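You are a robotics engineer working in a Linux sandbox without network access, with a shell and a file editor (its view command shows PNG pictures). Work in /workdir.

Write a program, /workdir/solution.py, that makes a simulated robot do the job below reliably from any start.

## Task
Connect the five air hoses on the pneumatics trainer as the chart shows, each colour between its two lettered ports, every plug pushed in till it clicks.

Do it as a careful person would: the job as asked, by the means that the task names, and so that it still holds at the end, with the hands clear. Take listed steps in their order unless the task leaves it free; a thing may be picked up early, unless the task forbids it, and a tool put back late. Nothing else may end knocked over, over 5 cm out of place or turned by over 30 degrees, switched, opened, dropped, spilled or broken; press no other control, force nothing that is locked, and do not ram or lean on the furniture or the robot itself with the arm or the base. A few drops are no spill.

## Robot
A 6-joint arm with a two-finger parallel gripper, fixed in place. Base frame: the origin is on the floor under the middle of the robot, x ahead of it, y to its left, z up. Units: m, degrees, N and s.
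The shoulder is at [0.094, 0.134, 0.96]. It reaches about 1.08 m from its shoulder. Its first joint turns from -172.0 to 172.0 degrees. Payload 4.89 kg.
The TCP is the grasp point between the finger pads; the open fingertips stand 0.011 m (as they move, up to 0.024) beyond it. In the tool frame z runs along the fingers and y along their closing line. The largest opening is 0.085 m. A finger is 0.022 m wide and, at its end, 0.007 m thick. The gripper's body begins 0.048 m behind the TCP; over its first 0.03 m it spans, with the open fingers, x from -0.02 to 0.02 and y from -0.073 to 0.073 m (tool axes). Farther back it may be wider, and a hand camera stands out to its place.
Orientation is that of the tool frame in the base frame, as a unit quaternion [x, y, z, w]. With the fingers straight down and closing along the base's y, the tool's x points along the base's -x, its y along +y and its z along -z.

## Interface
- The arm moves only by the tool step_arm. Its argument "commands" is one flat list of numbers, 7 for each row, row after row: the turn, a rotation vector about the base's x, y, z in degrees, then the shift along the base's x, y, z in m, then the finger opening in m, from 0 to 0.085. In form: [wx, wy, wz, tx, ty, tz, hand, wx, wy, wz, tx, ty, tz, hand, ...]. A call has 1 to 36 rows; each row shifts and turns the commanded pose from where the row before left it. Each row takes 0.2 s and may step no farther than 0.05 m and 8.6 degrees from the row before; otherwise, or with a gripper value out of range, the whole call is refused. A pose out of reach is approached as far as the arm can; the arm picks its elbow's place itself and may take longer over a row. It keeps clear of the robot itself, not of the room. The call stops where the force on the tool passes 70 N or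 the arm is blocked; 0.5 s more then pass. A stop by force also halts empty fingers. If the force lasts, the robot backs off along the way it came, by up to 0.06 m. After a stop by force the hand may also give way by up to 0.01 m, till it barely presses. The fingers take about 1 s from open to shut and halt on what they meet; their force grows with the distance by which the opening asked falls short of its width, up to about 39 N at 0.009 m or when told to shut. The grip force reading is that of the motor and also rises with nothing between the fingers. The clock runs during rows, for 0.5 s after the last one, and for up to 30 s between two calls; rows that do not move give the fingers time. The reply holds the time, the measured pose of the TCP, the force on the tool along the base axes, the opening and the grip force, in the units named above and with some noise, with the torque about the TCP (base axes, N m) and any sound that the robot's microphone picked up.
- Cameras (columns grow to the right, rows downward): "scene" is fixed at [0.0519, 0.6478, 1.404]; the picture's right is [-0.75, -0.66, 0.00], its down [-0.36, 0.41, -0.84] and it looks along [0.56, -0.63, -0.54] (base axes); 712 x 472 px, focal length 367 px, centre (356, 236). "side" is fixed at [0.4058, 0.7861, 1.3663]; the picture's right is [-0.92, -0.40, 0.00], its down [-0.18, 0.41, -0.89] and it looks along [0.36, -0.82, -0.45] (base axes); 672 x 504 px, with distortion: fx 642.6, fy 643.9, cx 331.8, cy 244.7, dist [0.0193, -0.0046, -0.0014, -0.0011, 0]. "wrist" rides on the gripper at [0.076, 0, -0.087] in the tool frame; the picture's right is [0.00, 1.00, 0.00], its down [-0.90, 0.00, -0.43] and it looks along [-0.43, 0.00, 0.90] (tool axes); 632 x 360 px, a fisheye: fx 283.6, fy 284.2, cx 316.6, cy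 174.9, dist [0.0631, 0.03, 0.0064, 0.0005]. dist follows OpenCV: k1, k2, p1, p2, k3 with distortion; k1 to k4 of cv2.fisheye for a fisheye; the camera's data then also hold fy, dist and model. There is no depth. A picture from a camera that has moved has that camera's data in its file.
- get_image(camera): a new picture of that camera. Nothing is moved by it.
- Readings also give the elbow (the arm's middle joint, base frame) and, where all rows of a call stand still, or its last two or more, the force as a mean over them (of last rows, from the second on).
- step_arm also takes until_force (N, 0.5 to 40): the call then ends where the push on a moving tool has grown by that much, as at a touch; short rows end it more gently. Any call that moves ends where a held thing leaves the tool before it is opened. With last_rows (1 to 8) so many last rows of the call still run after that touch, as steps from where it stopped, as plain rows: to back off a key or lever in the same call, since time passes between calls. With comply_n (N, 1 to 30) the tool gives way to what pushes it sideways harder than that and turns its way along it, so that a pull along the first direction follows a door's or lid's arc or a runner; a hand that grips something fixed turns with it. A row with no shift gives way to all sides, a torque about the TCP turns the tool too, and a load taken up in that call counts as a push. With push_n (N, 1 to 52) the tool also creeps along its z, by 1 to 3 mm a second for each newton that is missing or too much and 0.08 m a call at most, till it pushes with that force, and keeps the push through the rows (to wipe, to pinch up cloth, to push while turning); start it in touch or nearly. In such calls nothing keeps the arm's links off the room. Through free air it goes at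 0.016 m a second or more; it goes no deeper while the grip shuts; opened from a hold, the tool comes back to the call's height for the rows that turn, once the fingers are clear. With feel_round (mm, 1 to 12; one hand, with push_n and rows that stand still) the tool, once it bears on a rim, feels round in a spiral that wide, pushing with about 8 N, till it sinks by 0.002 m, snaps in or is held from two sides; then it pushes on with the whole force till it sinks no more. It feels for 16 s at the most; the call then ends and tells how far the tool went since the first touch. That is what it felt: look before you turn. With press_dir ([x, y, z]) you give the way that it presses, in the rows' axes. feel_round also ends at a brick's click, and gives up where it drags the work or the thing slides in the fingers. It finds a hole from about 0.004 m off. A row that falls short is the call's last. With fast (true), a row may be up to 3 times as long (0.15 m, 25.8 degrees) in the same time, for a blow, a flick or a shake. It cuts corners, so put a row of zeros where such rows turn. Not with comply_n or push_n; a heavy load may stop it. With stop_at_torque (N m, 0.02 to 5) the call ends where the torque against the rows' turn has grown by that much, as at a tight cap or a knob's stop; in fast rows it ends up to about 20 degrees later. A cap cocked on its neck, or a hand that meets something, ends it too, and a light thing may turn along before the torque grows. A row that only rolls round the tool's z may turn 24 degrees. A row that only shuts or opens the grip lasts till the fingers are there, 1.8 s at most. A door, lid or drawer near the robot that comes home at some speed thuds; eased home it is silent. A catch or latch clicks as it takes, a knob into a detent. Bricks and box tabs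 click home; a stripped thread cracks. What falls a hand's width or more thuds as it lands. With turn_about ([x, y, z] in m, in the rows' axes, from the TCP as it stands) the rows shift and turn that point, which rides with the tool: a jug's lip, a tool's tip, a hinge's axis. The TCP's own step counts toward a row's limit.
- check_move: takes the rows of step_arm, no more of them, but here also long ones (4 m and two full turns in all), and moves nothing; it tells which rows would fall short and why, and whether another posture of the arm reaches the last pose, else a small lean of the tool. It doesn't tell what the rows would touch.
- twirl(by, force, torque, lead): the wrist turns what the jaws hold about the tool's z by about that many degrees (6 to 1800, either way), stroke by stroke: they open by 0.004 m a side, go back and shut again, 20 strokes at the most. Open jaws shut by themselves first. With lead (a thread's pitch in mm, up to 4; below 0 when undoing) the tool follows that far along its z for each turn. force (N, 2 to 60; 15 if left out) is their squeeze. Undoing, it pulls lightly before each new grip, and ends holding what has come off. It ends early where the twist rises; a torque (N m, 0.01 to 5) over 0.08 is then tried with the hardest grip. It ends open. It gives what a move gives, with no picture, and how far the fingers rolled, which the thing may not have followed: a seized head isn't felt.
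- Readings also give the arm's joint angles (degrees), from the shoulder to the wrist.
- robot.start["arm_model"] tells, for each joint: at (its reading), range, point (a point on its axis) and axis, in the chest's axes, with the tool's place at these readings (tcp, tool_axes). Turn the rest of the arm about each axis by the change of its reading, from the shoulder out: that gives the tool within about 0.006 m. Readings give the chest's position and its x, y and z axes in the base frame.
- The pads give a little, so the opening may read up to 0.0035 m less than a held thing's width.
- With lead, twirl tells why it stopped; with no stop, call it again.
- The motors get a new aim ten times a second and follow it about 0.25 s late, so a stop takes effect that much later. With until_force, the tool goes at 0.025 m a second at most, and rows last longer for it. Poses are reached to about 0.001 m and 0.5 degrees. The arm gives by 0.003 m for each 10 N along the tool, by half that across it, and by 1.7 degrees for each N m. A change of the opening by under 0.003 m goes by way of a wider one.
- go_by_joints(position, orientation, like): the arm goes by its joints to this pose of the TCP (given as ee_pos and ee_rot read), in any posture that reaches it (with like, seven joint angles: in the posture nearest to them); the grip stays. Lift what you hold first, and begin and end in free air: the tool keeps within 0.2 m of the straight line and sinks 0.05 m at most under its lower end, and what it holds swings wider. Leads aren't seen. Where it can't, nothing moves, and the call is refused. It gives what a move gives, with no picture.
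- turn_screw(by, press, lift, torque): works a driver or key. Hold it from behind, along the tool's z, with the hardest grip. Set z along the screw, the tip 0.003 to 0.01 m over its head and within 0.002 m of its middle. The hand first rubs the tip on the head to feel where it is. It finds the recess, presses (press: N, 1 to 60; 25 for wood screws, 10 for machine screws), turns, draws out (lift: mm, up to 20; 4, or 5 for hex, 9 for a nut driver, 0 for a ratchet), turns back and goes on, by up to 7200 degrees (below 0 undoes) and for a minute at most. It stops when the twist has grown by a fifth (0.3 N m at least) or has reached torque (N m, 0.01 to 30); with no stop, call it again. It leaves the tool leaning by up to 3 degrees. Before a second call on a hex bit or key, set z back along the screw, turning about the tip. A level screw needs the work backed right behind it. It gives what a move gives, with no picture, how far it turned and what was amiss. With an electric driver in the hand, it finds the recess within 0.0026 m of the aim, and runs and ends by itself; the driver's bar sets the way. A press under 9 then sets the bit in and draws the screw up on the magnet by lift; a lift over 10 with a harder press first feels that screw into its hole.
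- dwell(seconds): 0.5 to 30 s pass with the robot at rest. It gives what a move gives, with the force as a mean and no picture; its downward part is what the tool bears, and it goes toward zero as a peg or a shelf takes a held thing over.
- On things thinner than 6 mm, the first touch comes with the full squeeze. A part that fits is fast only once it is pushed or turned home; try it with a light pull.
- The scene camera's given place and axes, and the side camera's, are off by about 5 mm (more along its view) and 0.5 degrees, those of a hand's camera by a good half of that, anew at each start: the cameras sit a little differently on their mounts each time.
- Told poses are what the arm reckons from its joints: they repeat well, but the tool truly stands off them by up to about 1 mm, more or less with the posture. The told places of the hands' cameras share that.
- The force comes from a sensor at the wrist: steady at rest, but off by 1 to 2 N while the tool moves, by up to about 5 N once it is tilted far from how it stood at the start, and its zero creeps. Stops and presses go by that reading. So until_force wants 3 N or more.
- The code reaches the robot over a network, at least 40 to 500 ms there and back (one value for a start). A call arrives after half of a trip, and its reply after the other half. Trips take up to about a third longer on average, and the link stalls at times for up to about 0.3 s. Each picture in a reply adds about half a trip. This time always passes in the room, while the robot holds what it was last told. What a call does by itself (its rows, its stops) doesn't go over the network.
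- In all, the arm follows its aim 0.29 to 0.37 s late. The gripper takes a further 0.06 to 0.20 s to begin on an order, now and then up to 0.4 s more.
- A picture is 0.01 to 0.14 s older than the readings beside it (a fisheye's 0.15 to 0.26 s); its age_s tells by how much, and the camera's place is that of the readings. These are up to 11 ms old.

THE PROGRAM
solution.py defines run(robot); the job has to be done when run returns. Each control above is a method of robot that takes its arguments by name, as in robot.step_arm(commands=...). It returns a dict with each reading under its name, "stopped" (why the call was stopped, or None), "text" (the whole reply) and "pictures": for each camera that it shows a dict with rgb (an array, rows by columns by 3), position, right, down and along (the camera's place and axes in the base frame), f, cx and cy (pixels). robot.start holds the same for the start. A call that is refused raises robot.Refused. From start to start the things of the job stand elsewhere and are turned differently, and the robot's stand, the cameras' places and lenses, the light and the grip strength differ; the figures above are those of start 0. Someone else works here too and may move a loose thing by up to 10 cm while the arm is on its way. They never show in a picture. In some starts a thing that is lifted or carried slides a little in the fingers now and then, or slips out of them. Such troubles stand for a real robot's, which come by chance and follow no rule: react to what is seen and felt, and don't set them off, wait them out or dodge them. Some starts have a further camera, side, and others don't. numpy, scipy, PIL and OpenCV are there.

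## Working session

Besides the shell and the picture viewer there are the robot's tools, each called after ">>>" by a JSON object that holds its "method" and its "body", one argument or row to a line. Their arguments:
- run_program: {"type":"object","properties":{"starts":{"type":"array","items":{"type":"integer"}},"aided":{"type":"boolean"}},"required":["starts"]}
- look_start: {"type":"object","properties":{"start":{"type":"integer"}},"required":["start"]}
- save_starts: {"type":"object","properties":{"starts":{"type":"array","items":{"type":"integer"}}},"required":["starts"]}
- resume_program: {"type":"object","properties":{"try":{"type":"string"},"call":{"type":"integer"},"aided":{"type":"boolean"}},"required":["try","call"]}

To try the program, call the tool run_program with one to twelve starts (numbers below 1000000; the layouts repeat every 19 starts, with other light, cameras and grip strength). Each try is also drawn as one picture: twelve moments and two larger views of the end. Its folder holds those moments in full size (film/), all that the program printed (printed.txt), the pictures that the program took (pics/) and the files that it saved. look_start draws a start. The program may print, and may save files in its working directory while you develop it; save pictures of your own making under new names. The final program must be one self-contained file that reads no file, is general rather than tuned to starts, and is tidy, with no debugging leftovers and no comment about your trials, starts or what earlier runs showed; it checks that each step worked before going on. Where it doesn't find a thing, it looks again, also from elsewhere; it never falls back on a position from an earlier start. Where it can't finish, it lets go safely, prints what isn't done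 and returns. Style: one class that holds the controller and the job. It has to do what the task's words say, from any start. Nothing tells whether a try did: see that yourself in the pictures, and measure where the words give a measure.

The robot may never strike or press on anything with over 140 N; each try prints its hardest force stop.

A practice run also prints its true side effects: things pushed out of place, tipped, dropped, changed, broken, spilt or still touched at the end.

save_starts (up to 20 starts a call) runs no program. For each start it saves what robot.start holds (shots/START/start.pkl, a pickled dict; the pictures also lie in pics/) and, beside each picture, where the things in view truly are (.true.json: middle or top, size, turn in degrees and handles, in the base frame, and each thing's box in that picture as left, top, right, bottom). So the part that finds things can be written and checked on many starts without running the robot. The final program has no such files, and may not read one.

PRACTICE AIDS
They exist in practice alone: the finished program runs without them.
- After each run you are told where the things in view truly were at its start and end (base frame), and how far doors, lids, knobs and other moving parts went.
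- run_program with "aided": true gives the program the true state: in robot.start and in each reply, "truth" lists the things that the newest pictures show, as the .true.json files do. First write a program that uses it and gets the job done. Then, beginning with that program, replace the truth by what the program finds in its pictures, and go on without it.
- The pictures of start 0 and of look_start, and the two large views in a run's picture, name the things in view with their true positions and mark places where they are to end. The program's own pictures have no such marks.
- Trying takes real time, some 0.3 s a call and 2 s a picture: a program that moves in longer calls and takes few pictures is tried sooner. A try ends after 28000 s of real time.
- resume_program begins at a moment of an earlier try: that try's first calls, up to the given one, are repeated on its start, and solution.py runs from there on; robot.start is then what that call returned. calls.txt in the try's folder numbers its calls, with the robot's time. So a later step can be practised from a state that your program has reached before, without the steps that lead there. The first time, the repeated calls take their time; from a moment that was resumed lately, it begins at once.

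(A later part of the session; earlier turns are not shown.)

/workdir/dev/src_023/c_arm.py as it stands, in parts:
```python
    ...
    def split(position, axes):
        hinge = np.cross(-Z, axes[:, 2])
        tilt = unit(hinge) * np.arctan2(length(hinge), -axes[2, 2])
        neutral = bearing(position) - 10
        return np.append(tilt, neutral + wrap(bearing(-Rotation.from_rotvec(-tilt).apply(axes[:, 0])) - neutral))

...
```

>>> {"method": "run_program", "body": {
  "starts": [130,131,132,133,134,135,136,137,138,139,140,141]
}}

```text
start 130: the program ran to its end; ended at 1645 s after 711 calls; force stops 0; side effects: none; picture: runs/023_start130/film.png
truly, at the start (base frame, m): red air hose middle [0.773, -0.422, 0.853]; red hose plug middle [0.696, -0.361, 0.856], turned 156.0 degrees; red hose plug middle [0.678, -0.396, 0.856], turned 131.0 degrees; yellow air hose middle [0.795, 0.23, 0.853]; yellow hose plug middle [0.698, 0.25, 0.856], turned 179.0 degrees; yellow hose plug middle [0.698, 0.21, 0.856], turned 175.0 degrees; blue air hose middle [0.872, -0.542, 0.853]; blue hose plug middle [0.801, -0.474, 0.856], turned 148.0 degrees; blue hose plug middle [0.78, -0.508, 0.856], turned 169.0 degrees; green air hose middle [0.819, 0.336, 0.853]; green hose plug middle [0.721, 0.353, 0.856], turned 145.0 degrees; green hose plug middle [0.739, 0.318, 0.856], turned -76.0 degrees; orange air hose middle [0.749, 0.149, 0.853]; orange hose plug middle [0.653, 0.173, 0.856], turned 179.0 degrees; orange hose plug middle [0.652, 0.133, 0.856], turned 172.0 degrees; pneumatics trainer middle [0.754, -0.114, 0.879], turned -92.0 degrees
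truly, at the end (base frame, m): red air hose middle [0.793, 0.083, 0.965]; red hose plug middle [0.821, 0.048, 0.921], turned -49.0 degrees; red hose plug middle [0.716, 0.057, 0.921], turned 163.0 degrees; yellow air hose middle [0.756, -0.061, 0.966]; yellow hose plug middle [0.71, -0.117, 0.921], turned -63.0 degrees; yellow hose plug middle [0.714, 0.007, 0.921], turned 3.0 degrees; blue air hose middle [0.775, -0.102, 0.952]; blue hose plug middle [0.818, -0.007, 0.921], turned 53.0 degrees; blue hose plug middle [0.707, -0.167, 0.921], turned 164.0 degrees; green air hose middle [0.772, -0.181, 0.986]; green hose plug middle [0.815, -0.111, 0.921], turned -81.0 degrees; green hose plug middle [0.706, -0.217, 0.922], turned -32.0 degrees; orange air hose middle [0.785, -0.277, 0.935]; orange hose plug middle [0.704, -0.267, 0.921], turned -136.0 degrees; orange hose plug middle [0.81, -0.241, 0.921], turned 44.0 degrees; pneumatics trainer middle [0.754, -0.114, 0.879], turned -92.0 degrees
Setback: the fingers did not close on it alone
All five hoses are connected.

start 131: the program ran to its end; ended at 1616 s after 612 calls; force stops 0; side effects: none; picture: runs/023_start131/film.png
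truly, at the start (base frame, m): red air hose middle [0.797, -0.282, 0.853]; red hose plug middle [0.701, -0.262, 0.856], turned -177.0 degrees; red hose plug middle [0.7, -0.302, 0.856], turned 158.0 degrees; yellow air hose middle [0.695, 0.33, 0.853]; yellow hose plug middle [0.598, 0.35, 0.856], turned 177.0 degrees; yellow hose plug middle [0.598, 0.31, 0.856], turned 171.0 degrees; blue air hose middle [0.656, -0.397, 0.853]; blue hose plug middle [0.581, -0.334, 0.856], turned 151.0 degrees; blue hose plug middle [0.562, -0.369, 0.856], turned 173.0 degrees; green air hose middle [0.762, 0.378, 0.853]; green hose plug middle [0.684, 0.437, 0.856], turned 166.0 degrees; green hose plug middle [0.673, 0.413, 0.856], turned 107.0 degrees; orange air hose middle [0.661, 0.256, 0.853]; orange hose plug middle [0.564, 0.272, 0.856], turned -176.0 degrees; orange hose plug middle [0.565, 0.232, 0.856], turned 177.0 degrees; pneumatics trainer middle [0.645, -0.011, 0.879], turned -86.0 degrees
truly, at the end (base frame, m): red air hose middle [0.669, 0.195, 0.967]; red hose plug middle [0.588, 0.156, 0.921], turned -72.0 degrees; red hose plug middle [0.693, 0.158, 0.921], turned -27.0 degrees; yellow air hose middle [0.637, 0.039, 0.967]; yellow hose plug middle [0.592, 0.105, 0.921], turned 150.0 degrees; yellow hose plug middle [0.6, -0.019, 0.921], turned 122.0 degrees; blue air hose middle [0.656, 0.021, 0.985]; blue hose plug middle [0.697, 0.102, 0.921], turned 8.0 degrees; blue hose plug middle [0.604, -0.069, 0.921], turned 121.0 degrees; green air hose middle [0.687, -0.077, 0.959]; green hose plug middle [0.607, -0.119, 0.921], turned 19.0 degrees; green hose plug middle [0.704, -0.002, 0.921], turned 20.0 degrees; orange air hose middle [0.668, -0.184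, 0.974]; orange hose plug middle [0.713, -0.132, 0.921], turned 79.0 degrees; orange hose plug middle [0.611, -0.169, 0.922], turned -131.0 degrees; pneumatics trainer middle [0.645, -0.011, 0.879], turned -86.0 degrees
truly, parts that move: lid stopper turns from 0 (shut) to 80 (open) degrees: 0 at the start, 0 to 0 on the way, 0 at the end
All five hoses are connected.

start 132: the program ran to its end; ended at 1926 s after 782 calls; force stops 0; side effects: none; picture: runs/023_start132/film.png
truly, at the start (base frame, m): red air hose middle [0.934, -0.153, 0.853]; red hose plug middle [0.835, -0.147, 0.856], turned -168.0 degrees; red hose plug middle [0.841, -0.186, 0.856], turned 166.0 degrees; yellow air hose middle [0.968, 0.429, 0.854]; yellow hose plug middle [0.873, 0.457, 0.856], turned -113.0 degrees; yellow hose plug middle [0.87, 0.417, 0.857], turned -5.0 degrees; blue air hose middle [0.84, -0.263, 0.853]; blue hose plug middle [0.743, -0.275, 0.856], turned -161.0 degrees; blue hose plug middle [0.756, -0.313, 0.856], turned -140.0 degrees; green air hose middle [0.891, 0.549, 0.853]; green hose plug middle [0.795, 0.566, 0.856], turned 171.0 degrees; green hose plug middle [0.796, 0.526, 0.856], turned 168.0 degrees; orange air hose middle [0.89, 0.416, 0.853]; orange hose plug middle [0.792, 0.428, 0.856], turned -157.0 degrees; orange hose plug middle [0.796, 0.388, 0.856], turned 161.0 degrees; pneumatics trainer middle [0.831, 0.095, 0.879], turned -91.0 degrees
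truly, at the end (base frame, m): red air hose middle [0.874, 0.292, 0.939]; red hose plug middle [0.894, 0.259, 0.922], turned 162.0 degrees; red hose plug middle [0.79, 0.265, 0.922], turned 76.0 degrees; yellow air hose middle [0.806, 0.136, 0.936]; yellow hose plug middle [0.788, 0.215, 0.922], turned -33.0 degrees; yellow hose plug middle [0.786, 0.091, 0.922], turned 92.0 degrees; blue air hose middle [0.825, 0.14, 0.964]; blue hose plug middle [0.893, 0.203, 0.921], turned -179.0 degrees; blue hose plug middle [0.785, 0.041, 0.922], turned 139.0 degrees; green air hose middle [0.846, 0.066, 0.934]; green hose plug middle [0.891, 0.099, 0.921], turned -136.0 degrees; green hose plug middle [0.784, -0.008, 0.922], turned 0.0 degrees; orange air hose middle [0.851, -0.025, 0.928]; orange hose plug middle [0.782, -0.059, 0.921], turned -46.0 degrees; orange hose plug middle [0.888, -0.031, 0.922], turned -33.0 degrees; pneumatics trainer middle [0.831, 0.095, 0.879], turned -91.0 degrees
Setback: the fingers did not close on it alone
All five hoses are connected.

start 133: the program ran to its end; ended at 1502 s after 576 calls; force stops 0; side effects: none; picture: runs/023_start133/film.png
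truly, at the start (base frame, m): red air hose middle [0.888, -0.385, 0.853]; red hose plug middle [0.813, -0.322, 0.856], turned -16.0 degrees; red hose plug middle [0.794, -0.357, 0.856], turned 130.0 degrees; yellow air hose middle [0.883, 0.214, 0.853]; yellow hose plug middle [0.812, 0.278, 0.856], turned 147.0 degrees; yellow hose plug middle [0.792, 0.254, 0.856], turned 133.0 degrees; blue air hose middle [0.857, -0.501, 0.853]; blue hose plug middle [0.773, -0.449, 0.856], turned 123.0 degrees; blue hose plug middle [0.761, -0.487, 0.856], turned 176.0 degrees; green air hose middle [0.888, 0.321, 0.853]; green hose plug middle [0.799, 0.368, 0.856], turned 165.0 degrees; green hose plug middle [0.794, 0.331, 0.856], turned 101.0 degrees; orange air hose middle [0.772, 0.226, 0.853]; orange hose plug middle [0.684, 0.276, 0.856], turned 131.0 degrees; orange hose plug middle [0.676, 0.236, 0.856], turned 173.0 degrees; pneumatics trainer middle [0.735, -0.063, 0.879], turned -85.0 degrees
truly, at the end (base frame, m): red air hose middle [0.745, 0.078, 0.927]; red hose plug middle [0.676, 0.102, 0.921], turned -159.0 degrees; red hose plug middle [0.781, 0.106, 0.921], turned -25.0 degrees; yellow air hose middle [0.673, -0.04, 0.93]; yellow hose plug middle [0.692, -0.073, 0.922], turned -69.0 degrees; yellow hose plug middle [0.68, 0.052, 0.921], turned -175.0 degrees; blue air hose middle [0.734, -0.023, 0.986]; blue hose plug middle [0.696, -0.122, 0.922], turned -69.0 degrees; blue hose plug middle [0.785, 0.051, 0.921], turned 5.0 degrees; green air hose middle [0.754, -0.091, 0.933]; green hose plug middle [0.795, -0.053, 0.922], turned -146.0 degrees; green hose plug middle [0.7, -0.171, 0.921], turned 4.0 degrees; orange air hose middle [0.732,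 -0.157, 0.967]; orange hose plug middle [0.806, -0.183, 0.921], turned 171.0 degrees; orange hose plug middle [0.704, -0.222, 0.921], turned 152.0 degrees; pneumatics trainer middle [0.735, -0.063, 0.879], turned -85.0 degrees
All five hoses are connected.

start 134: the program ran to its end; ended at 1305 s after 575 calls; force stops 0; side effects: none; picture: runs/023_start134/film.png
truly, at the start (base frame, m): red air hose middle [0.938, -0.164, 0.853]; red hose plug middle [0.84, -0.154, 0.856], turned -171.0 degrees; red hose plug middle [0.843, -0.193, 0.856], turned 163.0 degrees; yellow air hose middle [0.783, 0.478, 0.859]; yellow hose plug middle [0.684, 0.481, 0.856], turned 8.0 degrees; yellow hose plug middle [0.693, 0.442, 0.856], turned -150.0 degrees; blue air hose middle [0.838, -0.304, 0.853]; blue hose plug middle [0.741, -0.291, 0.856], turned -176.0 degrees; blue hose plug middle [0.744, -0.331, 0.856], turned -155.0 degrees; green air hose middle [0.874, 0.469, 0.853]; green hose plug middle [0.784, 0.509, 0.856], turned 98.0 degrees; green hose plug middle [0.775, 0.47, 0.856], turned 157.0 degrees; orange air hose middle [0.793, 0.368, 0.853]; orange hose plug middle [0.695, 0.381, 0.856], turned -174.0 degrees; orange hose plug middle [0.698, 0.341, 0.856], turned 179.0 degrees
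truly, at the end (base frame, m): red air hose middle [0.847, 0.297, 0.943]; red hose plug middle [0.868, 0.256, 0.922], turned 132.0 degrees; red hose plug middle [0.764, 0.269, 0.921], turned 100.0 degrees; yellow air hose middle [0.796, 0.144, 0.952]; yellow hose plug middle [0.751, 0.095, 0.922], turned -64.0 degrees; yellow hose plug middle [0.76, 0.219, 0.922], turned -35.0 degrees; blue air hose middle [0.816, 0.116, 0.981]; blue hose plug middle [0.863, 0.201, 0.921], turned -3.0 degrees; blue hose plug middle [0.746, 0.045, 0.921], turned 101.0 degrees; green air hose middle [0.807, 0.065, 0.939]; green hose plug middle [0.856, 0.096, 0.921], turned 145.0 degrees; green hose plug middle [0.742, -0.005, 0.921], turned -7.0 degrees; orange air hose middle [0.802, -0.017, 0.927]; orange hose plug middle [0.738, -0.055, 0.921], turned -109.0 degrees; orange hose plug middle [0.846, -0.033, 0.921], turned 41.0 degrees; pneumatics trainer middle [0.795, 0.096, 0.879], turned -94.0 degrees
All five hoses are connected.

start 135: the program ran to its end; ended at 1277 s after 552 calls; force stops 0; side effects: none; picture: runs/023_start135/film.png
truly, at the start (base frame, m): red air hose middle [0.695, -0.309, 0.853]; red hose plug middle [0.596, -0.313, 0.856], turned -159.0 degrees; red hose plug middle [0.607, -0.351, 0.856], turned -168.0 degrees; yellow air hose middle [0.851, 0.326, 0.853]; yellow hose plug middle [0.756, 0.352, 0.856], turned 180.0 degrees; yellow hose plug middle [0.754, 0.312, 0.857], turned 176.0 degrees; blue air hose middle [0.758, -0.416, 0.853]; blue hose plug middle [0.67, -0.374, 0.856], turned 166.0 degrees; blue hose plug middle [0.661, -0.412, 0.856], turned -173.0 degrees; green air hose middle [0.681, 0.304,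 0.854]; green hose plug middle [0.592, 0.343, 0.856], turned -148.0 degrees; green hose plug middle [0.584, 0.303, 0.856], turned 119.0 degrees; orange air hose middle [0.709, 0.24, 0.853]; orange hose plug middle [0.611, 0.253, 0.856], turned 176.0 degrees; orange hose plug middle [0.614, 0.214, 0.856], turned 177.0 degrees
truly, at the end (base frame, m): red air hose middle [0.753, 0.141, 0.967]; red hose plug middle [0.668, 0.112, 0.921], turned -78.0 degrees; red hose plug middle [0.772, 0.1, 0.921], turned -37.0 degrees; yellow air hose middle [0.693, -0.012, 0.949]; yellow hose plug middle [0.656, -0.062, 0.921], turned -65.0 degrees; yellow hose plug middle [0.664, 0.062, 0.921], turned 175.0 degrees; blue air hose middle [0.705, -0.014, 0.962]; blue hose plug middle [0.653, -0.112, 0.921], turned -93.0 degrees; blue hose plug middle [0.768, 0.045, 0.921], turned -10.0 degrees; green air hose middle [0.703, -0.076, 0.945]; green hose plug middle [0.762, -0.06, 0.922], turned -125.0 degrees; green hose plug middle [0.65, -0.162, 0.921], turned -5.0 degrees; orange air hose middle [0.726, -0.217, 0.936]; orange hose plug middle [0.646, -0.212, 0.921], turned -166.0 degrees; orange hose plug middle [0.753, -0.189, 0.922], turned 71.0 degrees; pneumatics trainer middle [0.701, -0.06, 0.879], turned -94.0 degrees
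All five hoses are connected.

start 136: the program ran to its end; ended at 1015 s after 414 calls; force stops 0; side effects: none; picture: runs/023_start136/film.png
truly, at the start (base frame, m): red air hose middle [0.741, -0.347, 0.853]; red hose plug middle [0.645, -0.324, 0.856], turned -79.0 degrees; red hose plug middle [0.644, -0.364, 0.856], turned 156.0 degrees; yellow air hose middle [0.841, 0.315, 0.853]; yellow hose plug middle [0.748, 0.349, 0.856], turned 174.0 degrees; yellow hose plug middle [0.743, 0.311, 0.856], turned 180.0 degrees; blue air hose middle [0.807, -0.413, 0.853]; blue hose plug middle [0.712, -0.434, 0.856], turned -156.0 degrees; blue hose plug middle [0.728, -0.471, 0.856], turned -134.0 degrees; green air hose middle [0.734, 0.278, 0.853]; green hose plug middle [0.659, 0.341, 0.856], turned 167.0 degrees; green hose plug middle [0.64, 0.306, 0.856], turned 139.0 degrees; orange air hose middle [0.833, 0.233, 0.853]; orange hose plug middle [0.736, 0.219, 0.856], turned 86.0 degrees; orange hose plug middle [0.75, 0.181, 0.856], turned -166.0 degrees; pneumatics trainer middle [0.688, -0.07, 0.879], turned -90.0 degrees
truly, at the end (base frame, m): red air hose middle [0.727, 0.115, 0.99]; red hose plug middle [0.643, 0.1, 0.921], turned -76.0 degrees; red hose plug middle [0.748, 0.095, 0.922], turned -60.0 degrees; yellow air hose middle [0.682, -0.017, 0.979]; yellow hose plug middle [0.643, -0.075, 0.921], turned -78.0 degrees; yellow hose plug middle [0.643, 0.05, 0.921], turned 0.0 degrees; blue air hose middle [0.701, -0.04, 0.984]; blue hose plug middle [0.748, 0.04, 0.921], turned 5.0 degrees; blue hose plug middle [0.643, -0.124, 0.921], turned 87.0 degrees; green air hose middle [0.729, -0.133, 0.943]; green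 hose plug middle [0.644, -0.174, 0.922], turned 2.0 degrees; green hose plug middle [0.748, -0.065, 0.921], turned 30.0 degrees; orange air hose middle [0.724, -0.226, 0.932]; orange hose plug middle [0.644, -0.225, 0.921], turned -134.0 degrees; orange hose plug middle [0.749, -0.194, 0.921], turned 36.0 degrees; pneumatics trainer middle [0.688, -0.07, 0.879], turned -90.0 degrees
All five hoses are connected.

start 137: the program ran to its end; ended at 1351 s after 563 calls; force stops 0; side effects: none; picture: runs/023_start137/film.png
truly, at the start (base frame, m): red air hose middle [0.835, -0.254, 0.853]; red hose plug middle [0.735, -0.254, 0.856], turned -174.0 degrees; red hose plug middle [0.746, -0.292, 0.856], turned -161.0 degrees; yellow air hose middle [0.957, 0.314, 0.853]; yellow hose plug middle [0.863, 0.347, 0.856], turned 174.0 degrees; yellow hose plug middle [0.858, 0.307, 0.856], turned 167.0 degrees; blue air hose middle [0.922, -0.406, 0.853]; blue hose plug middle [0.841, -0.35, 0.856], turned 157.0 degrees; blue hose plug middle [0.825, -0.387, 0.856], turned 178.0 degrees; green air hose middle [0.954, 0.397, 0.853]; green hose plug middle [0.866, 0.44, 0.856], turned 155.0 degrees; green hose plug middle [0.856, 0.402, 0.856], turned 152.0 degrees; orange air hose middle [0.883, 0.269, 0.853]; orange hose plug middle [0.786, 0.287, 0.856], turned -177.0 degrees; orange hose plug middle [0.787, 0.247, 0.856], turned 175.0 degrees; pneumatics trainer middle [0.786, -0.007, 0.879], turned -95.0 degrees
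truly, at the end (base frame, m): red air hose middle [0.816, 0.134, 0.923]; red hose plug middle [0.756, 0.167, 0.921], turned -171.0 degrees; red hose plug middle [0.861, 0.152, 0.921], turned -65.0 degrees; yellow air hose middle [0.79, 0.047, 0.966]; yellow hose plug middle [0.742, -0.008, 0.921], turned -65.0 degrees; yellow hose plug middle [0.752, 0.116, 0.921], turned -5.0 degrees; blue air hose middle [0.801, 0.024, 0.983]; blue hose plug middle [0.855, 0.097, 0.921], turned -4.0 degrees; blue hose plug middle [0.737, -0.057, 0.921], turned 101.0 degrees; green air hose middle [0.799, -0.038, 0.935]; green hose plug middle [0.847, -0.007, 0.921], turned -157.0 degrees; green hose plug middle [0.733, -0.107, 0.921], turned -6.0 degrees; orange air hose middle [0.815, -0.18, 0.959]; orange hose plug middle [0.729, -0.157, 0.922], turned -109.0 degrees; orange hose plug middle [0.836, -0.136, 0.921], turned 40.0 degrees; pneumatics trainer middle [0.786, -0.007, 0.879], turned -95.0 degrees
All five hoses are connected.

start 138: the program ran to its end; ended at 1560 s after 691 calls; force stops 0; side effects: none; picture: runs/023_start138/film.png
truly, at the start (base frame, m): red air hose middle [0.803, -0.329, 0.853]; red hose plug middle [0.708, -0.301, 0.856], turned 179.0 degrees; red hose plug middle [0.705, -0.341, 0.856], turned 153.0 degrees; yellow air hose middle [0.729, 0.242, 0.853]; yellow hose plug middle [0.632, 0.255, 0.856], turned -170.0 degrees; yellow hose plug middle [0.634, 0.215, 0.856], turned 178.0 degrees; blue air hose middle [0.751, -0.457, 0.853]; blue hose plug middle [0.665, -0.411, 0.856], turned 163.0 degrees; blue hose plug middle [0.654, -0.449, 0.856], turned -175.0 degrees; green air hose middle [0.895, 0.383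, 0.853]; green hose plug middle [0.8, 0.41, 0.856], turned 119.0 degrees; green hose plug middle [0.815, 0.373, 0.856], turned -95.0 degrees; orange air hose middle [0.882, 0.199, 0.853]; orange hose plug middle [0.785, 0.215, 0.856], turned 180.0 degrees; orange hose plug middle [0.787, 0.175, 0.856], turned 177.0 degrees; pneumatics trainer middle [0.753, -0.063, 0.879], turned -90.0 degrees
truly, at the end (base frame, m): red air hose middle [0.784, 0.118, 0.926]; red hose plug middle [0.814, 0.101, 0.921], turned -30.0 degrees; red hose plug middle [0.709, 0.107, 0.921], turned 111.0 degrees; yellow air hose middle [0.752, -0.011, 0.966]; yellow hose plug middle [0.708, -0.068, 0.921], turned -61.0 degrees; yellow hose plug middle [0.709, 0.057, 0.921], turned -1.0 degrees; blue air hose middle [0.758, -0.015, 0.944]; blue hose plug middle [0.814, 0.046, 0.921], turned 1.0 degrees; blue hose plug middle [0.708, -0.117, 0.921], turned 138.0 degrees; green air hose middle [0.784, -0.124, 0.983]; green hose plug middle [0.813, -0.058, 0.921], turned -87.0 degrees; green hose plug middle [0.707, -0.168, 0.922], turned -30.0 degrees; orange air hose middle [0.786, -0.22, 0.934]; orange hose plug middle [0.707, -0.218, 0.921], turned -151.0 degrees; orange hose plug middle [0.812, -0.188, 0.921], turned 45.0 degrees; pneumatics trainer middle [0.753, -0.063, 0.879], turned -90.0 degrees
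All five hoses are connected.

start 139: the program ran to its end; ended at 2281 s after 851 calls; force stops 0; side effects: none; picture: runs/023_start139/film.png
truly, at the start (base frame, m): red air hose middle [0.851, -0.239, 0.853]; red hose plug middle [0.756, -0.212, 0.856], turned 179.0 degrees; red hose plug middle [0.753, -0.252, 0.856], turned 154.0 degrees; yellow air hose middle [0.845, 0.379, 0.853]; yellow hose plug middle [0.748, 0.4, 0.856], turned 179.0 degrees; yellow hose plug middle [0.748, 0.36, 0.856], turned 175.0 degrees; blue air hose middle [0.783, -0.288, 0.853]; blue hose plug middle [0.689, -0.26, 0.856], turned 175.0 degrees; blue hose plug middle [0.686, -0.3, 0.856], turned -164.0 degrees; green air hose middle [0.876, 0.483, 0.853]; green hose plug middle [0.777, 0.5, 0.856], turned 144.0 degrees; green hose plug middle [0.794, 0.464, 0.856], turned -80.0 degrees; orange air hose middle [0.794, 0.282, 0.853]; orange hose plug middle [0.701, 0.313, 0.856], turned 175.0 degrees; orange hose plug middle [0.696, 0.273, 0.856], turned 168.0 degrees
truly, at the end (base frame, m): red air hose middle [0.837, 0.229, 0.979]; red hose plug middle [0.861, 0.192, 0.922], turned -32.0 degrees; red hose plug middle [0.757, 0.202, 0.921], turned 102.0 degrees; yellow air hose middle [0.733, 0.064, 0.928]; yellow hose plug middle [0.749, 0.027, 0.921], turned -93.0 degrees; yellow hose plug middle [0.754, 0.151, 0.921], turned 178.0 degrees; blue air hose middle [0.793, 0.079, 0.95]; blue hose plug middle [0.747, -0.023, 0.921], turned -77.0 degrees; blue hose plug middle [0.859, 0.137, 0.921], turned 31.0 degrees; green air hose middle [0.829, -0.042, 0.97]; green hose plug middle [0.854, 0.032, 0.921], turned 94.0 degrees; green hose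 plug middle [0.745, -0.073, 0.921], turned -7.0 degrees; orange air hose middle [0.797, -0.093, 1.006]; orange hose plug middle [0.849, -0.097, 0.921], turned 73.0 degrees; orange hose plug middle [0.743, -0.123, 0.921], turned 72.0 degrees; pneumatics trainer middle [0.794, 0.03, 0.879], turned -92.0 degrees
Setback: the plug did not click into port C
Setback: the plug did not click into port C
Setback: it slipped out of the fingers
Setback: the plug is no longer where it was seen
All five hoses are connected.

start 140: the program ran to its end; ended at 1156 s after 477 calls; force stops 0; side effects: none; picture: runs/023_start140/film.png
truly, at the start (base frame, m): red air hose middle [0.684, -0.201, 0.853]; red hose plug middle [0.594, -0.161, 0.856], turned 171.0 degrees; red hose plug middle [0.586, -0.2, 0.856], turned 145.0 degrees; yellow air hose middle [0.83, 0.483, 0.853]; yellow hose plug middle [0.733, 0.5, 0.857], turned -179.0 degrees; yellow hose plug middle [0.735, 0.46, 0.856], turned 176.0 degrees; blue air hose middle [0.715, -0.348, 0.853]; blue hose plug middle [0.639, -0.285, 0.856], turned 152.0 degrees; blue hose plug middle [0.62, -0.321, 0.856], turned 174.0 degrees; green air hose middle [0.674, 0.517, 0.853]; green hose plug middle [0.592, 0.555, 0.856], turned -169.0 degrees; green hose plug middle [0.584, 0.516, 0.856], turned 164.0 degrees; orange air hose middle [0.803, 0.332, 0.853]; orange hose plug middle [0.72, 0.382, 0.856], turned 162.0 degrees; orange hose plug middle [0.704, 0.346, 0.856], turned 156.0 degrees; pneumatics trainer middle [0.706, 0.089, 0.879], turned -90.0 degrees
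truly, at the end (base frame, m): red air hose middle [0.74, 0.285, 0.936]; red hose plug middle [0.766, 0.254, 0.921], turned -29.0 degrees; red hose plug middle [0.661, 0.26, 0.921], turned 104.0 degrees; yellow air hose middle [0.705, 0.143, 0.966]; yellow hose plug middle [0.661, 0.085, 0.922], turned -60.0 degrees; yellow hose plug middle [0.661, 0.209, 0.921], turned 0.0 degrees; blue air hose middle [0.716, 0.118, 0.987]; blue hose plug middle [0.766, 0.199, 0.921], turned 31.0 degrees; blue hose plug middle [0.661, 0.035, 0.921], turned 106.0 degrees; green air hose middle [0.718, 0.06, 0.942]; green hose plug middle [0.766, 0.094, 0.921], turned -149.0 degrees; green hose plug middle [0.661, -0.015, 0.921], turned -3.0 degrees; orange air hose middle [0.724, -0.031, 0.923]; orange hose plug middle [0.765, -0.036, 0.921], turned 105.0 degrees; orange hose plug middle [0.66, -0.066, 0.921], turned 135.0 degrees; pneumatics trainer middle [0.706, 0.089, 0.879], turned -90.0 degrees
All five hoses are connected.

start 141: the program ran to its end; ended at 1674 s after 633 calls; force stops 0; side effects: none; picture: runs/023_start141/film.png
truly, at the start (base frame, m): red air hose middle [0.917, -0.324, 0.853]; red hose plug middle [0.821, -0.303, 0.856], turned -177.0 degrees; red hose plug middle [0.82, -0.343, 0.856], turned 157.0 degrees; yellow air hose middle [0.895, 0.279, 0.853]; yellow hose plug middle [0.798, 0.3, 0.856], turned 179.0 degrees; yellow hose plug middle [0.798, 0.26, 0.856], turned 175.0 degrees; blue air hose middle [0.913, -0.497, 0.853]; blue hose plug middle [0.845, -0.426, 0.856], turned 145.0 degrees; blue hose plug middle [0.822, -0.459, 0.856], turned 166.0 degrees; green air hose middle [0.976, 0.376, 0.853]; green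 hose plug middle [0.876, 0.392, 0.856], turned 135.0 degrees; green hose plug middle [0.887, 0.354, 0.856], turned -149.0 degrees; orange air hose middle [0.895, 0.209, 0.853]; orange hose plug middle [0.798, 0.23, 0.856], turned 179.0 degrees; orange hose plug middle [0.798, 0.19, 0.856], turned 175.0 degrees
truly, at the end (base frame, m): red air hose middle [0.85, 0.069, 0.959]; red hose plug middle [0.797, 0.108, 0.921], turned -133.0 degrees; red hose plug middle [0.901, 0.108, 0.922], turned -14.0 degrees; yellow air hose middle [0.846, -0.008, 0.962]; yellow hose plug middle [0.805, -0.067, 0.921], turned -57.0 degrees; yellow hose plug middle [0.799, 0.058, 0.921], turned 2.0 degrees; blue air hose middle [0.858, -0.017, 0.944]; blue hose plug middle [0.904, 0.053, 0.921], turned 33.0 degrees; blue hose plug middle [0.807, -0.116, 0.921], turned 78.0 degrees; green air hose middle [0.887, -0.127, 0.982]; green hose plug middle [0.909, -0.051, 0.922], turned -88.0 degrees; green hose plug middle [0.81, -0.167, 0.921], turned -26.0 degrees; orange air hose middle [0.894, -0.216, 0.933]; orange hose plug middle [0.813, -0.216, 0.922], turned -139.0 degrees; orange hose plug middle [0.916, -0.181, 0.921], turned 49.0 degrees; pneumatics trainer middle [0.85, -0.06, 0.879], turned -87.0 degrees
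All five hoses are connected.
```

```bash
cd /workdir; ls runs/023_start139 runs/023_start139/film; ls runs/023_start139/pics | wc -l; head -c 1200 runs/023_start139/calls.txt; echo; cat runs/023_start139/printed.txt; grep -l -i "thud" runs/023_*/calls.txt
```

```text
runs/023_start139:
calls.txt
film
film.png
pics
printed.txt
solution.py

runs/023_start139/film:
00_0s.png
01_66s.png
02_130s.png
03_234s.png
04_340s.png
05_520s.png
06_741s.png
07_1100s.png
08_1289s.png
09_1591s.png
10_1865s.png
11_2281s.png
482
1 1.6 s step_arm
2 4.6 s step_arm
3 4.9 s get_image
4 7.5 s step_arm
5 7.7 s get_image
6 11.0 s step_arm
7 11.2 s get_image
8 13.8 s step_arm
9 14.1 s get_image
10 18.0 s step_arm
11 18.3 s get_image
12 22.1 s step_arm
13 22.4 s get_image
14 24.8 s step_arm
15 25.1 s get_image
16 28.1 s step_arm
17 28.4 s get_image
18 32.2 s step_arm
19 32.5 s get_image
20 37.2 s step_arm
21 37.5 s get_image
22 40.5 s step_arm
23 40.8 s get_image
24 43.0 s step_arm
25 43.3 s get_image
26 45.9 s step_arm
27 46.2 s get_image
28 60.0 s step_arm
29 60.3 s get_image
30 63.1 s step_arm
31 63.4 s get_image
32 65.6 s step_arm
33 65.9 s get_image
34 68.5 s step_arm
35 68.8 s get_image
36 79.3 s step_arm
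37 79.6 s get_image
38 82.4 s step_arm
39 82.7 s get_image
40 90.2 s step_arm
41 90.5 s get_image
42 93.7 s step_arm
43 96.8 s step_arm
44 98.0 s step_arm
45 99.7 s step_arm
46 101.7 s step_arm
47 112.0 s step_arm
48 114.1 s step_arm
49 114.4 s get_image
50 117.4 s step_arm
51 123.3 s step_arm
52 125.7 s step_arm
53 128.4 s step_arm
54 129.9 s step_arm
55 131.3 s step_arm
56 134.9 s step_arm
57 135.2 s get_image
58 138.3 s step_arm
59 138.6 s get_image
60 140.8 s step_arm
61 141.1 s get_image
62 143.7 s step
Setback: the plug did not click into port C
Setback: the plug did not click into port C
Setback: it slipped out of the fingers
Setback: the plug is no longer where it was seen
All five hoses are connected.
```

View /workdir/runs/023_start139/film.png

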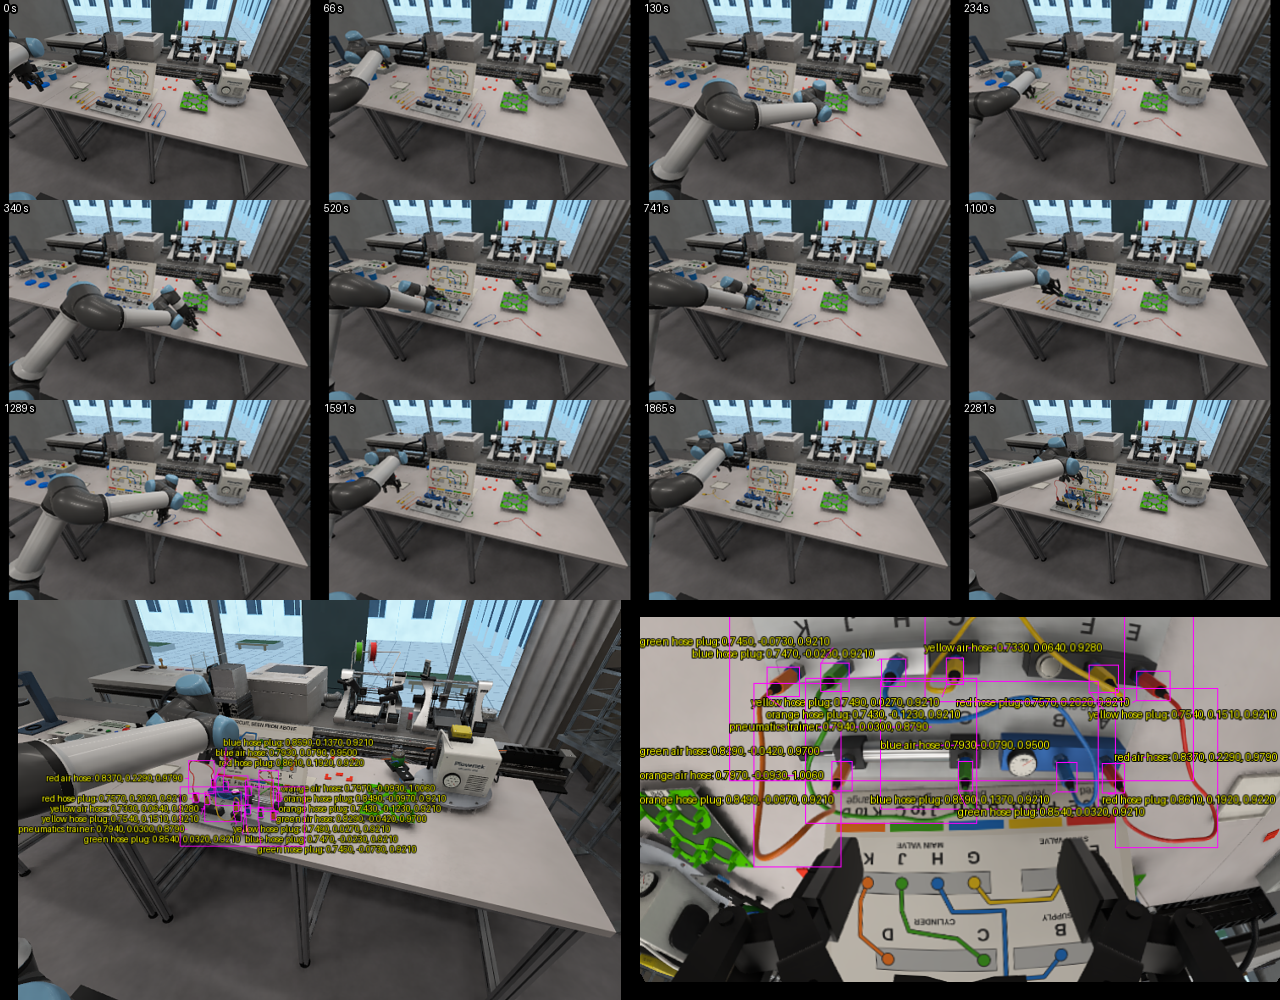

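```bash
cd /workdir && cat > dev/verify.py <<'E'
import numpy as np,sys
PORTS = {"A": (0.06, 0.165), "B": (0.06, 0.11), "C": (0.06, 0.005), "D": (0.06, -0.125),"E": (-0.045, 0.17), "F": (-0.045, 0.12), "G": (-0.045, -0.005),"H": (-0.045, -0.055), "J": (-0.045, -0.105), "K": (-0.045, -0.155)}
want=['AE','FG','BH','CJ','DK']
for l in sys.stdin:
    v=[float(x) for x in l.split()]
    n=int(v[0]); P=np.reshape(v[1:21],(10,2))/1000; T=np.array(v[21:23])/1000; a=np.radians(v[23]+90)
    R=np.array([[np.cos(a),-np.sin(a)],[np.sin(a),np.cos(a)]]); L=(P-T)@R
    d=np.linalg.norm(L[:,None]-np.array(list(PORTS.values())),axis=2); nm=[list(PORTS)[i] for i in d.argmin(1)]
    got=[''.join(sorted(nm[2*i:2*i+2])) for i in range(5)]
    print(n,got,got==want,'worst offset mm',round(d.min(1).max()*1000,1))
E
python3 dev/verify.py <<'E'
130 821 48 716 57 710 -117 714 7 818 -7 707 -167 815 -111 706 -217 704 -267 810 -241 754 -114 -92
131 588 156 693 158 592 105 600 -19 697 102 604 -69 607 -119 704 -2 713 -132 611 -169 645 -11 -86
132 894 259 790 265 788 215 786 91 893 203 785 41 891 99 784 -8 782 -59 888 -31 831 95 -91
133 676 102 781 106 692 -73 680 52 696 -122 785 51 795 -53 700 -171 806 -183 704 -222 735 -63 -85
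134 868 256 764 269 751 95 760 219 863 201 746 45 856 96 742 -5 738 -55 846 -33 795 96 -94
135 668 112 772 100 656 -62 664 62 653 -112 768 45 762 -60 650 -162 646 -212 753 -189 701 -60 -94
136 643 100 748 95 643 -75 643 50 748 40 643 -124 644 -174 748 -65 644 -225 749 -194 688 -70 -90
137 756 167 861 152 742 -8 752 116 855 97 737 -57 847 -7 733 -107 729 -157 836 -136 786 -7 -95
138 814 101 709 107 708 -68 709 57 814 46 708 -117 813 -58 707 -168 707 -218 812 -188 753 -63 -90
139 861 192 757 202 749 27 754 151 747 -23 859 137 854 32 745 -73 849 -97 743 -123 794 30 -92
140 766 254 661 260 661 85 661 209 766 199 661 35 766 94 661 -15 765 -36 660 -66 706 89 -90
141 797 108 901 108 805 -67 799 58 904 53 807 -116 909 -51 810 -167 813 -216 916 -181 850 -60 -87
E
ls runs/023_start130/pics | tail -4; cat dev/m.py
F=""; for n in $(seq 130 141); do F="$F $(ls runs/023_start$n/pics/*.png | tail -3 | head -1)"; done; python3 dev/m.py 3 0.8 $F
```

```text
130 ['AE', 'FG', 'BH', 'CJ', 'DK'] True worst offset mm 1.5
131 ['AE', 'FG', 'BH', 'CJ', 'DK'] True worst offset mm 0.9
132 ['AE', 'FG', 'BH', 'CJ', 'DK'] True worst offset mm 1.3
133 ['AE', 'FG', 'BH', 'CJ', 'DK'] True worst offset mm 1.8
134 ['AE', 'FG', 'BH', 'CJ', 'DK'] True worst offset mm 2.1
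135 ['AE', 'FG', 'BH', 'CJ', 'DK'] True worst offset mm 1.3
136 ['AE', 'FG', 'BH', 'CJ', 'DK'] True worst offset mm 1.4
137 ['AE', 'FG', 'BH', 'CJ', 'DK'] True worst offset mm 1.4
138 ['AE', 'FG', 'BH', 'CJ', 'DK'] True worst offset mm 1.4
139 ['AE', 'FG', 'BH', 'CJ', 'DK'] True worst offset mm 2.1
140 ['AE', 'FG', 'BH', 'CJ', 'DK'] True worst offset mm 1.0
141 ['AE', 'FG', 'BH', 'CJ', 'DK'] True worst offset mm 1.6
767_wrist.json
767_wrist.png
769_wrist.json
769_wrist.png
import sys,cv2,pickle,numpy as np
def load(f):
    if f.endswith('.pkl'): return cv2.cvtColor(pickle.load(open(f,'rb'))['rgb'],cv2.COLOR_RGB2BGR)
    return cv2.imread(f)
def mont(ims,cols,out):
    h=max(i.shape[0] for i in ims); w=max(i.shape[1] for i in ims); rows=-(-len(ims)//cols)
    M=np.zeros((rows*h,cols*w,3),np.uint8)
    for k,i in enumerate(ims): M[k//cols*h:k//cols*h+i.shape[0],k%cols*w:k%cols*w+i.shape[1]]=i
    cv2.imwrite(out,M)
if __name__=='__main__':
    cols=int(sys.argv[1]); sc=float(sys.argv[2]); fs=sys.argv[3:]; crop=None
    if ',' in fs[0]: crop=list(map(int,fs[0].split(','))); fs=fs[1:]
    ims=[]
    for f in fs:
        i=load(f)
        if crop: i=i[crop[1]:crop[3],crop[0]:crop[2]]
        i=cv2.resize(i,None,fx=sc,fy=sc,interpolation=cv2.INTER_CUBIC if sc>1 else cv2.INTER_AREA)
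        cv2.putText(i,f.split('/')[-1][:-4],(3,13),0,0.45,(0,255,255),1); ims.append(i)
    mont(ims,cols,'/workdir/v/m.png')
```

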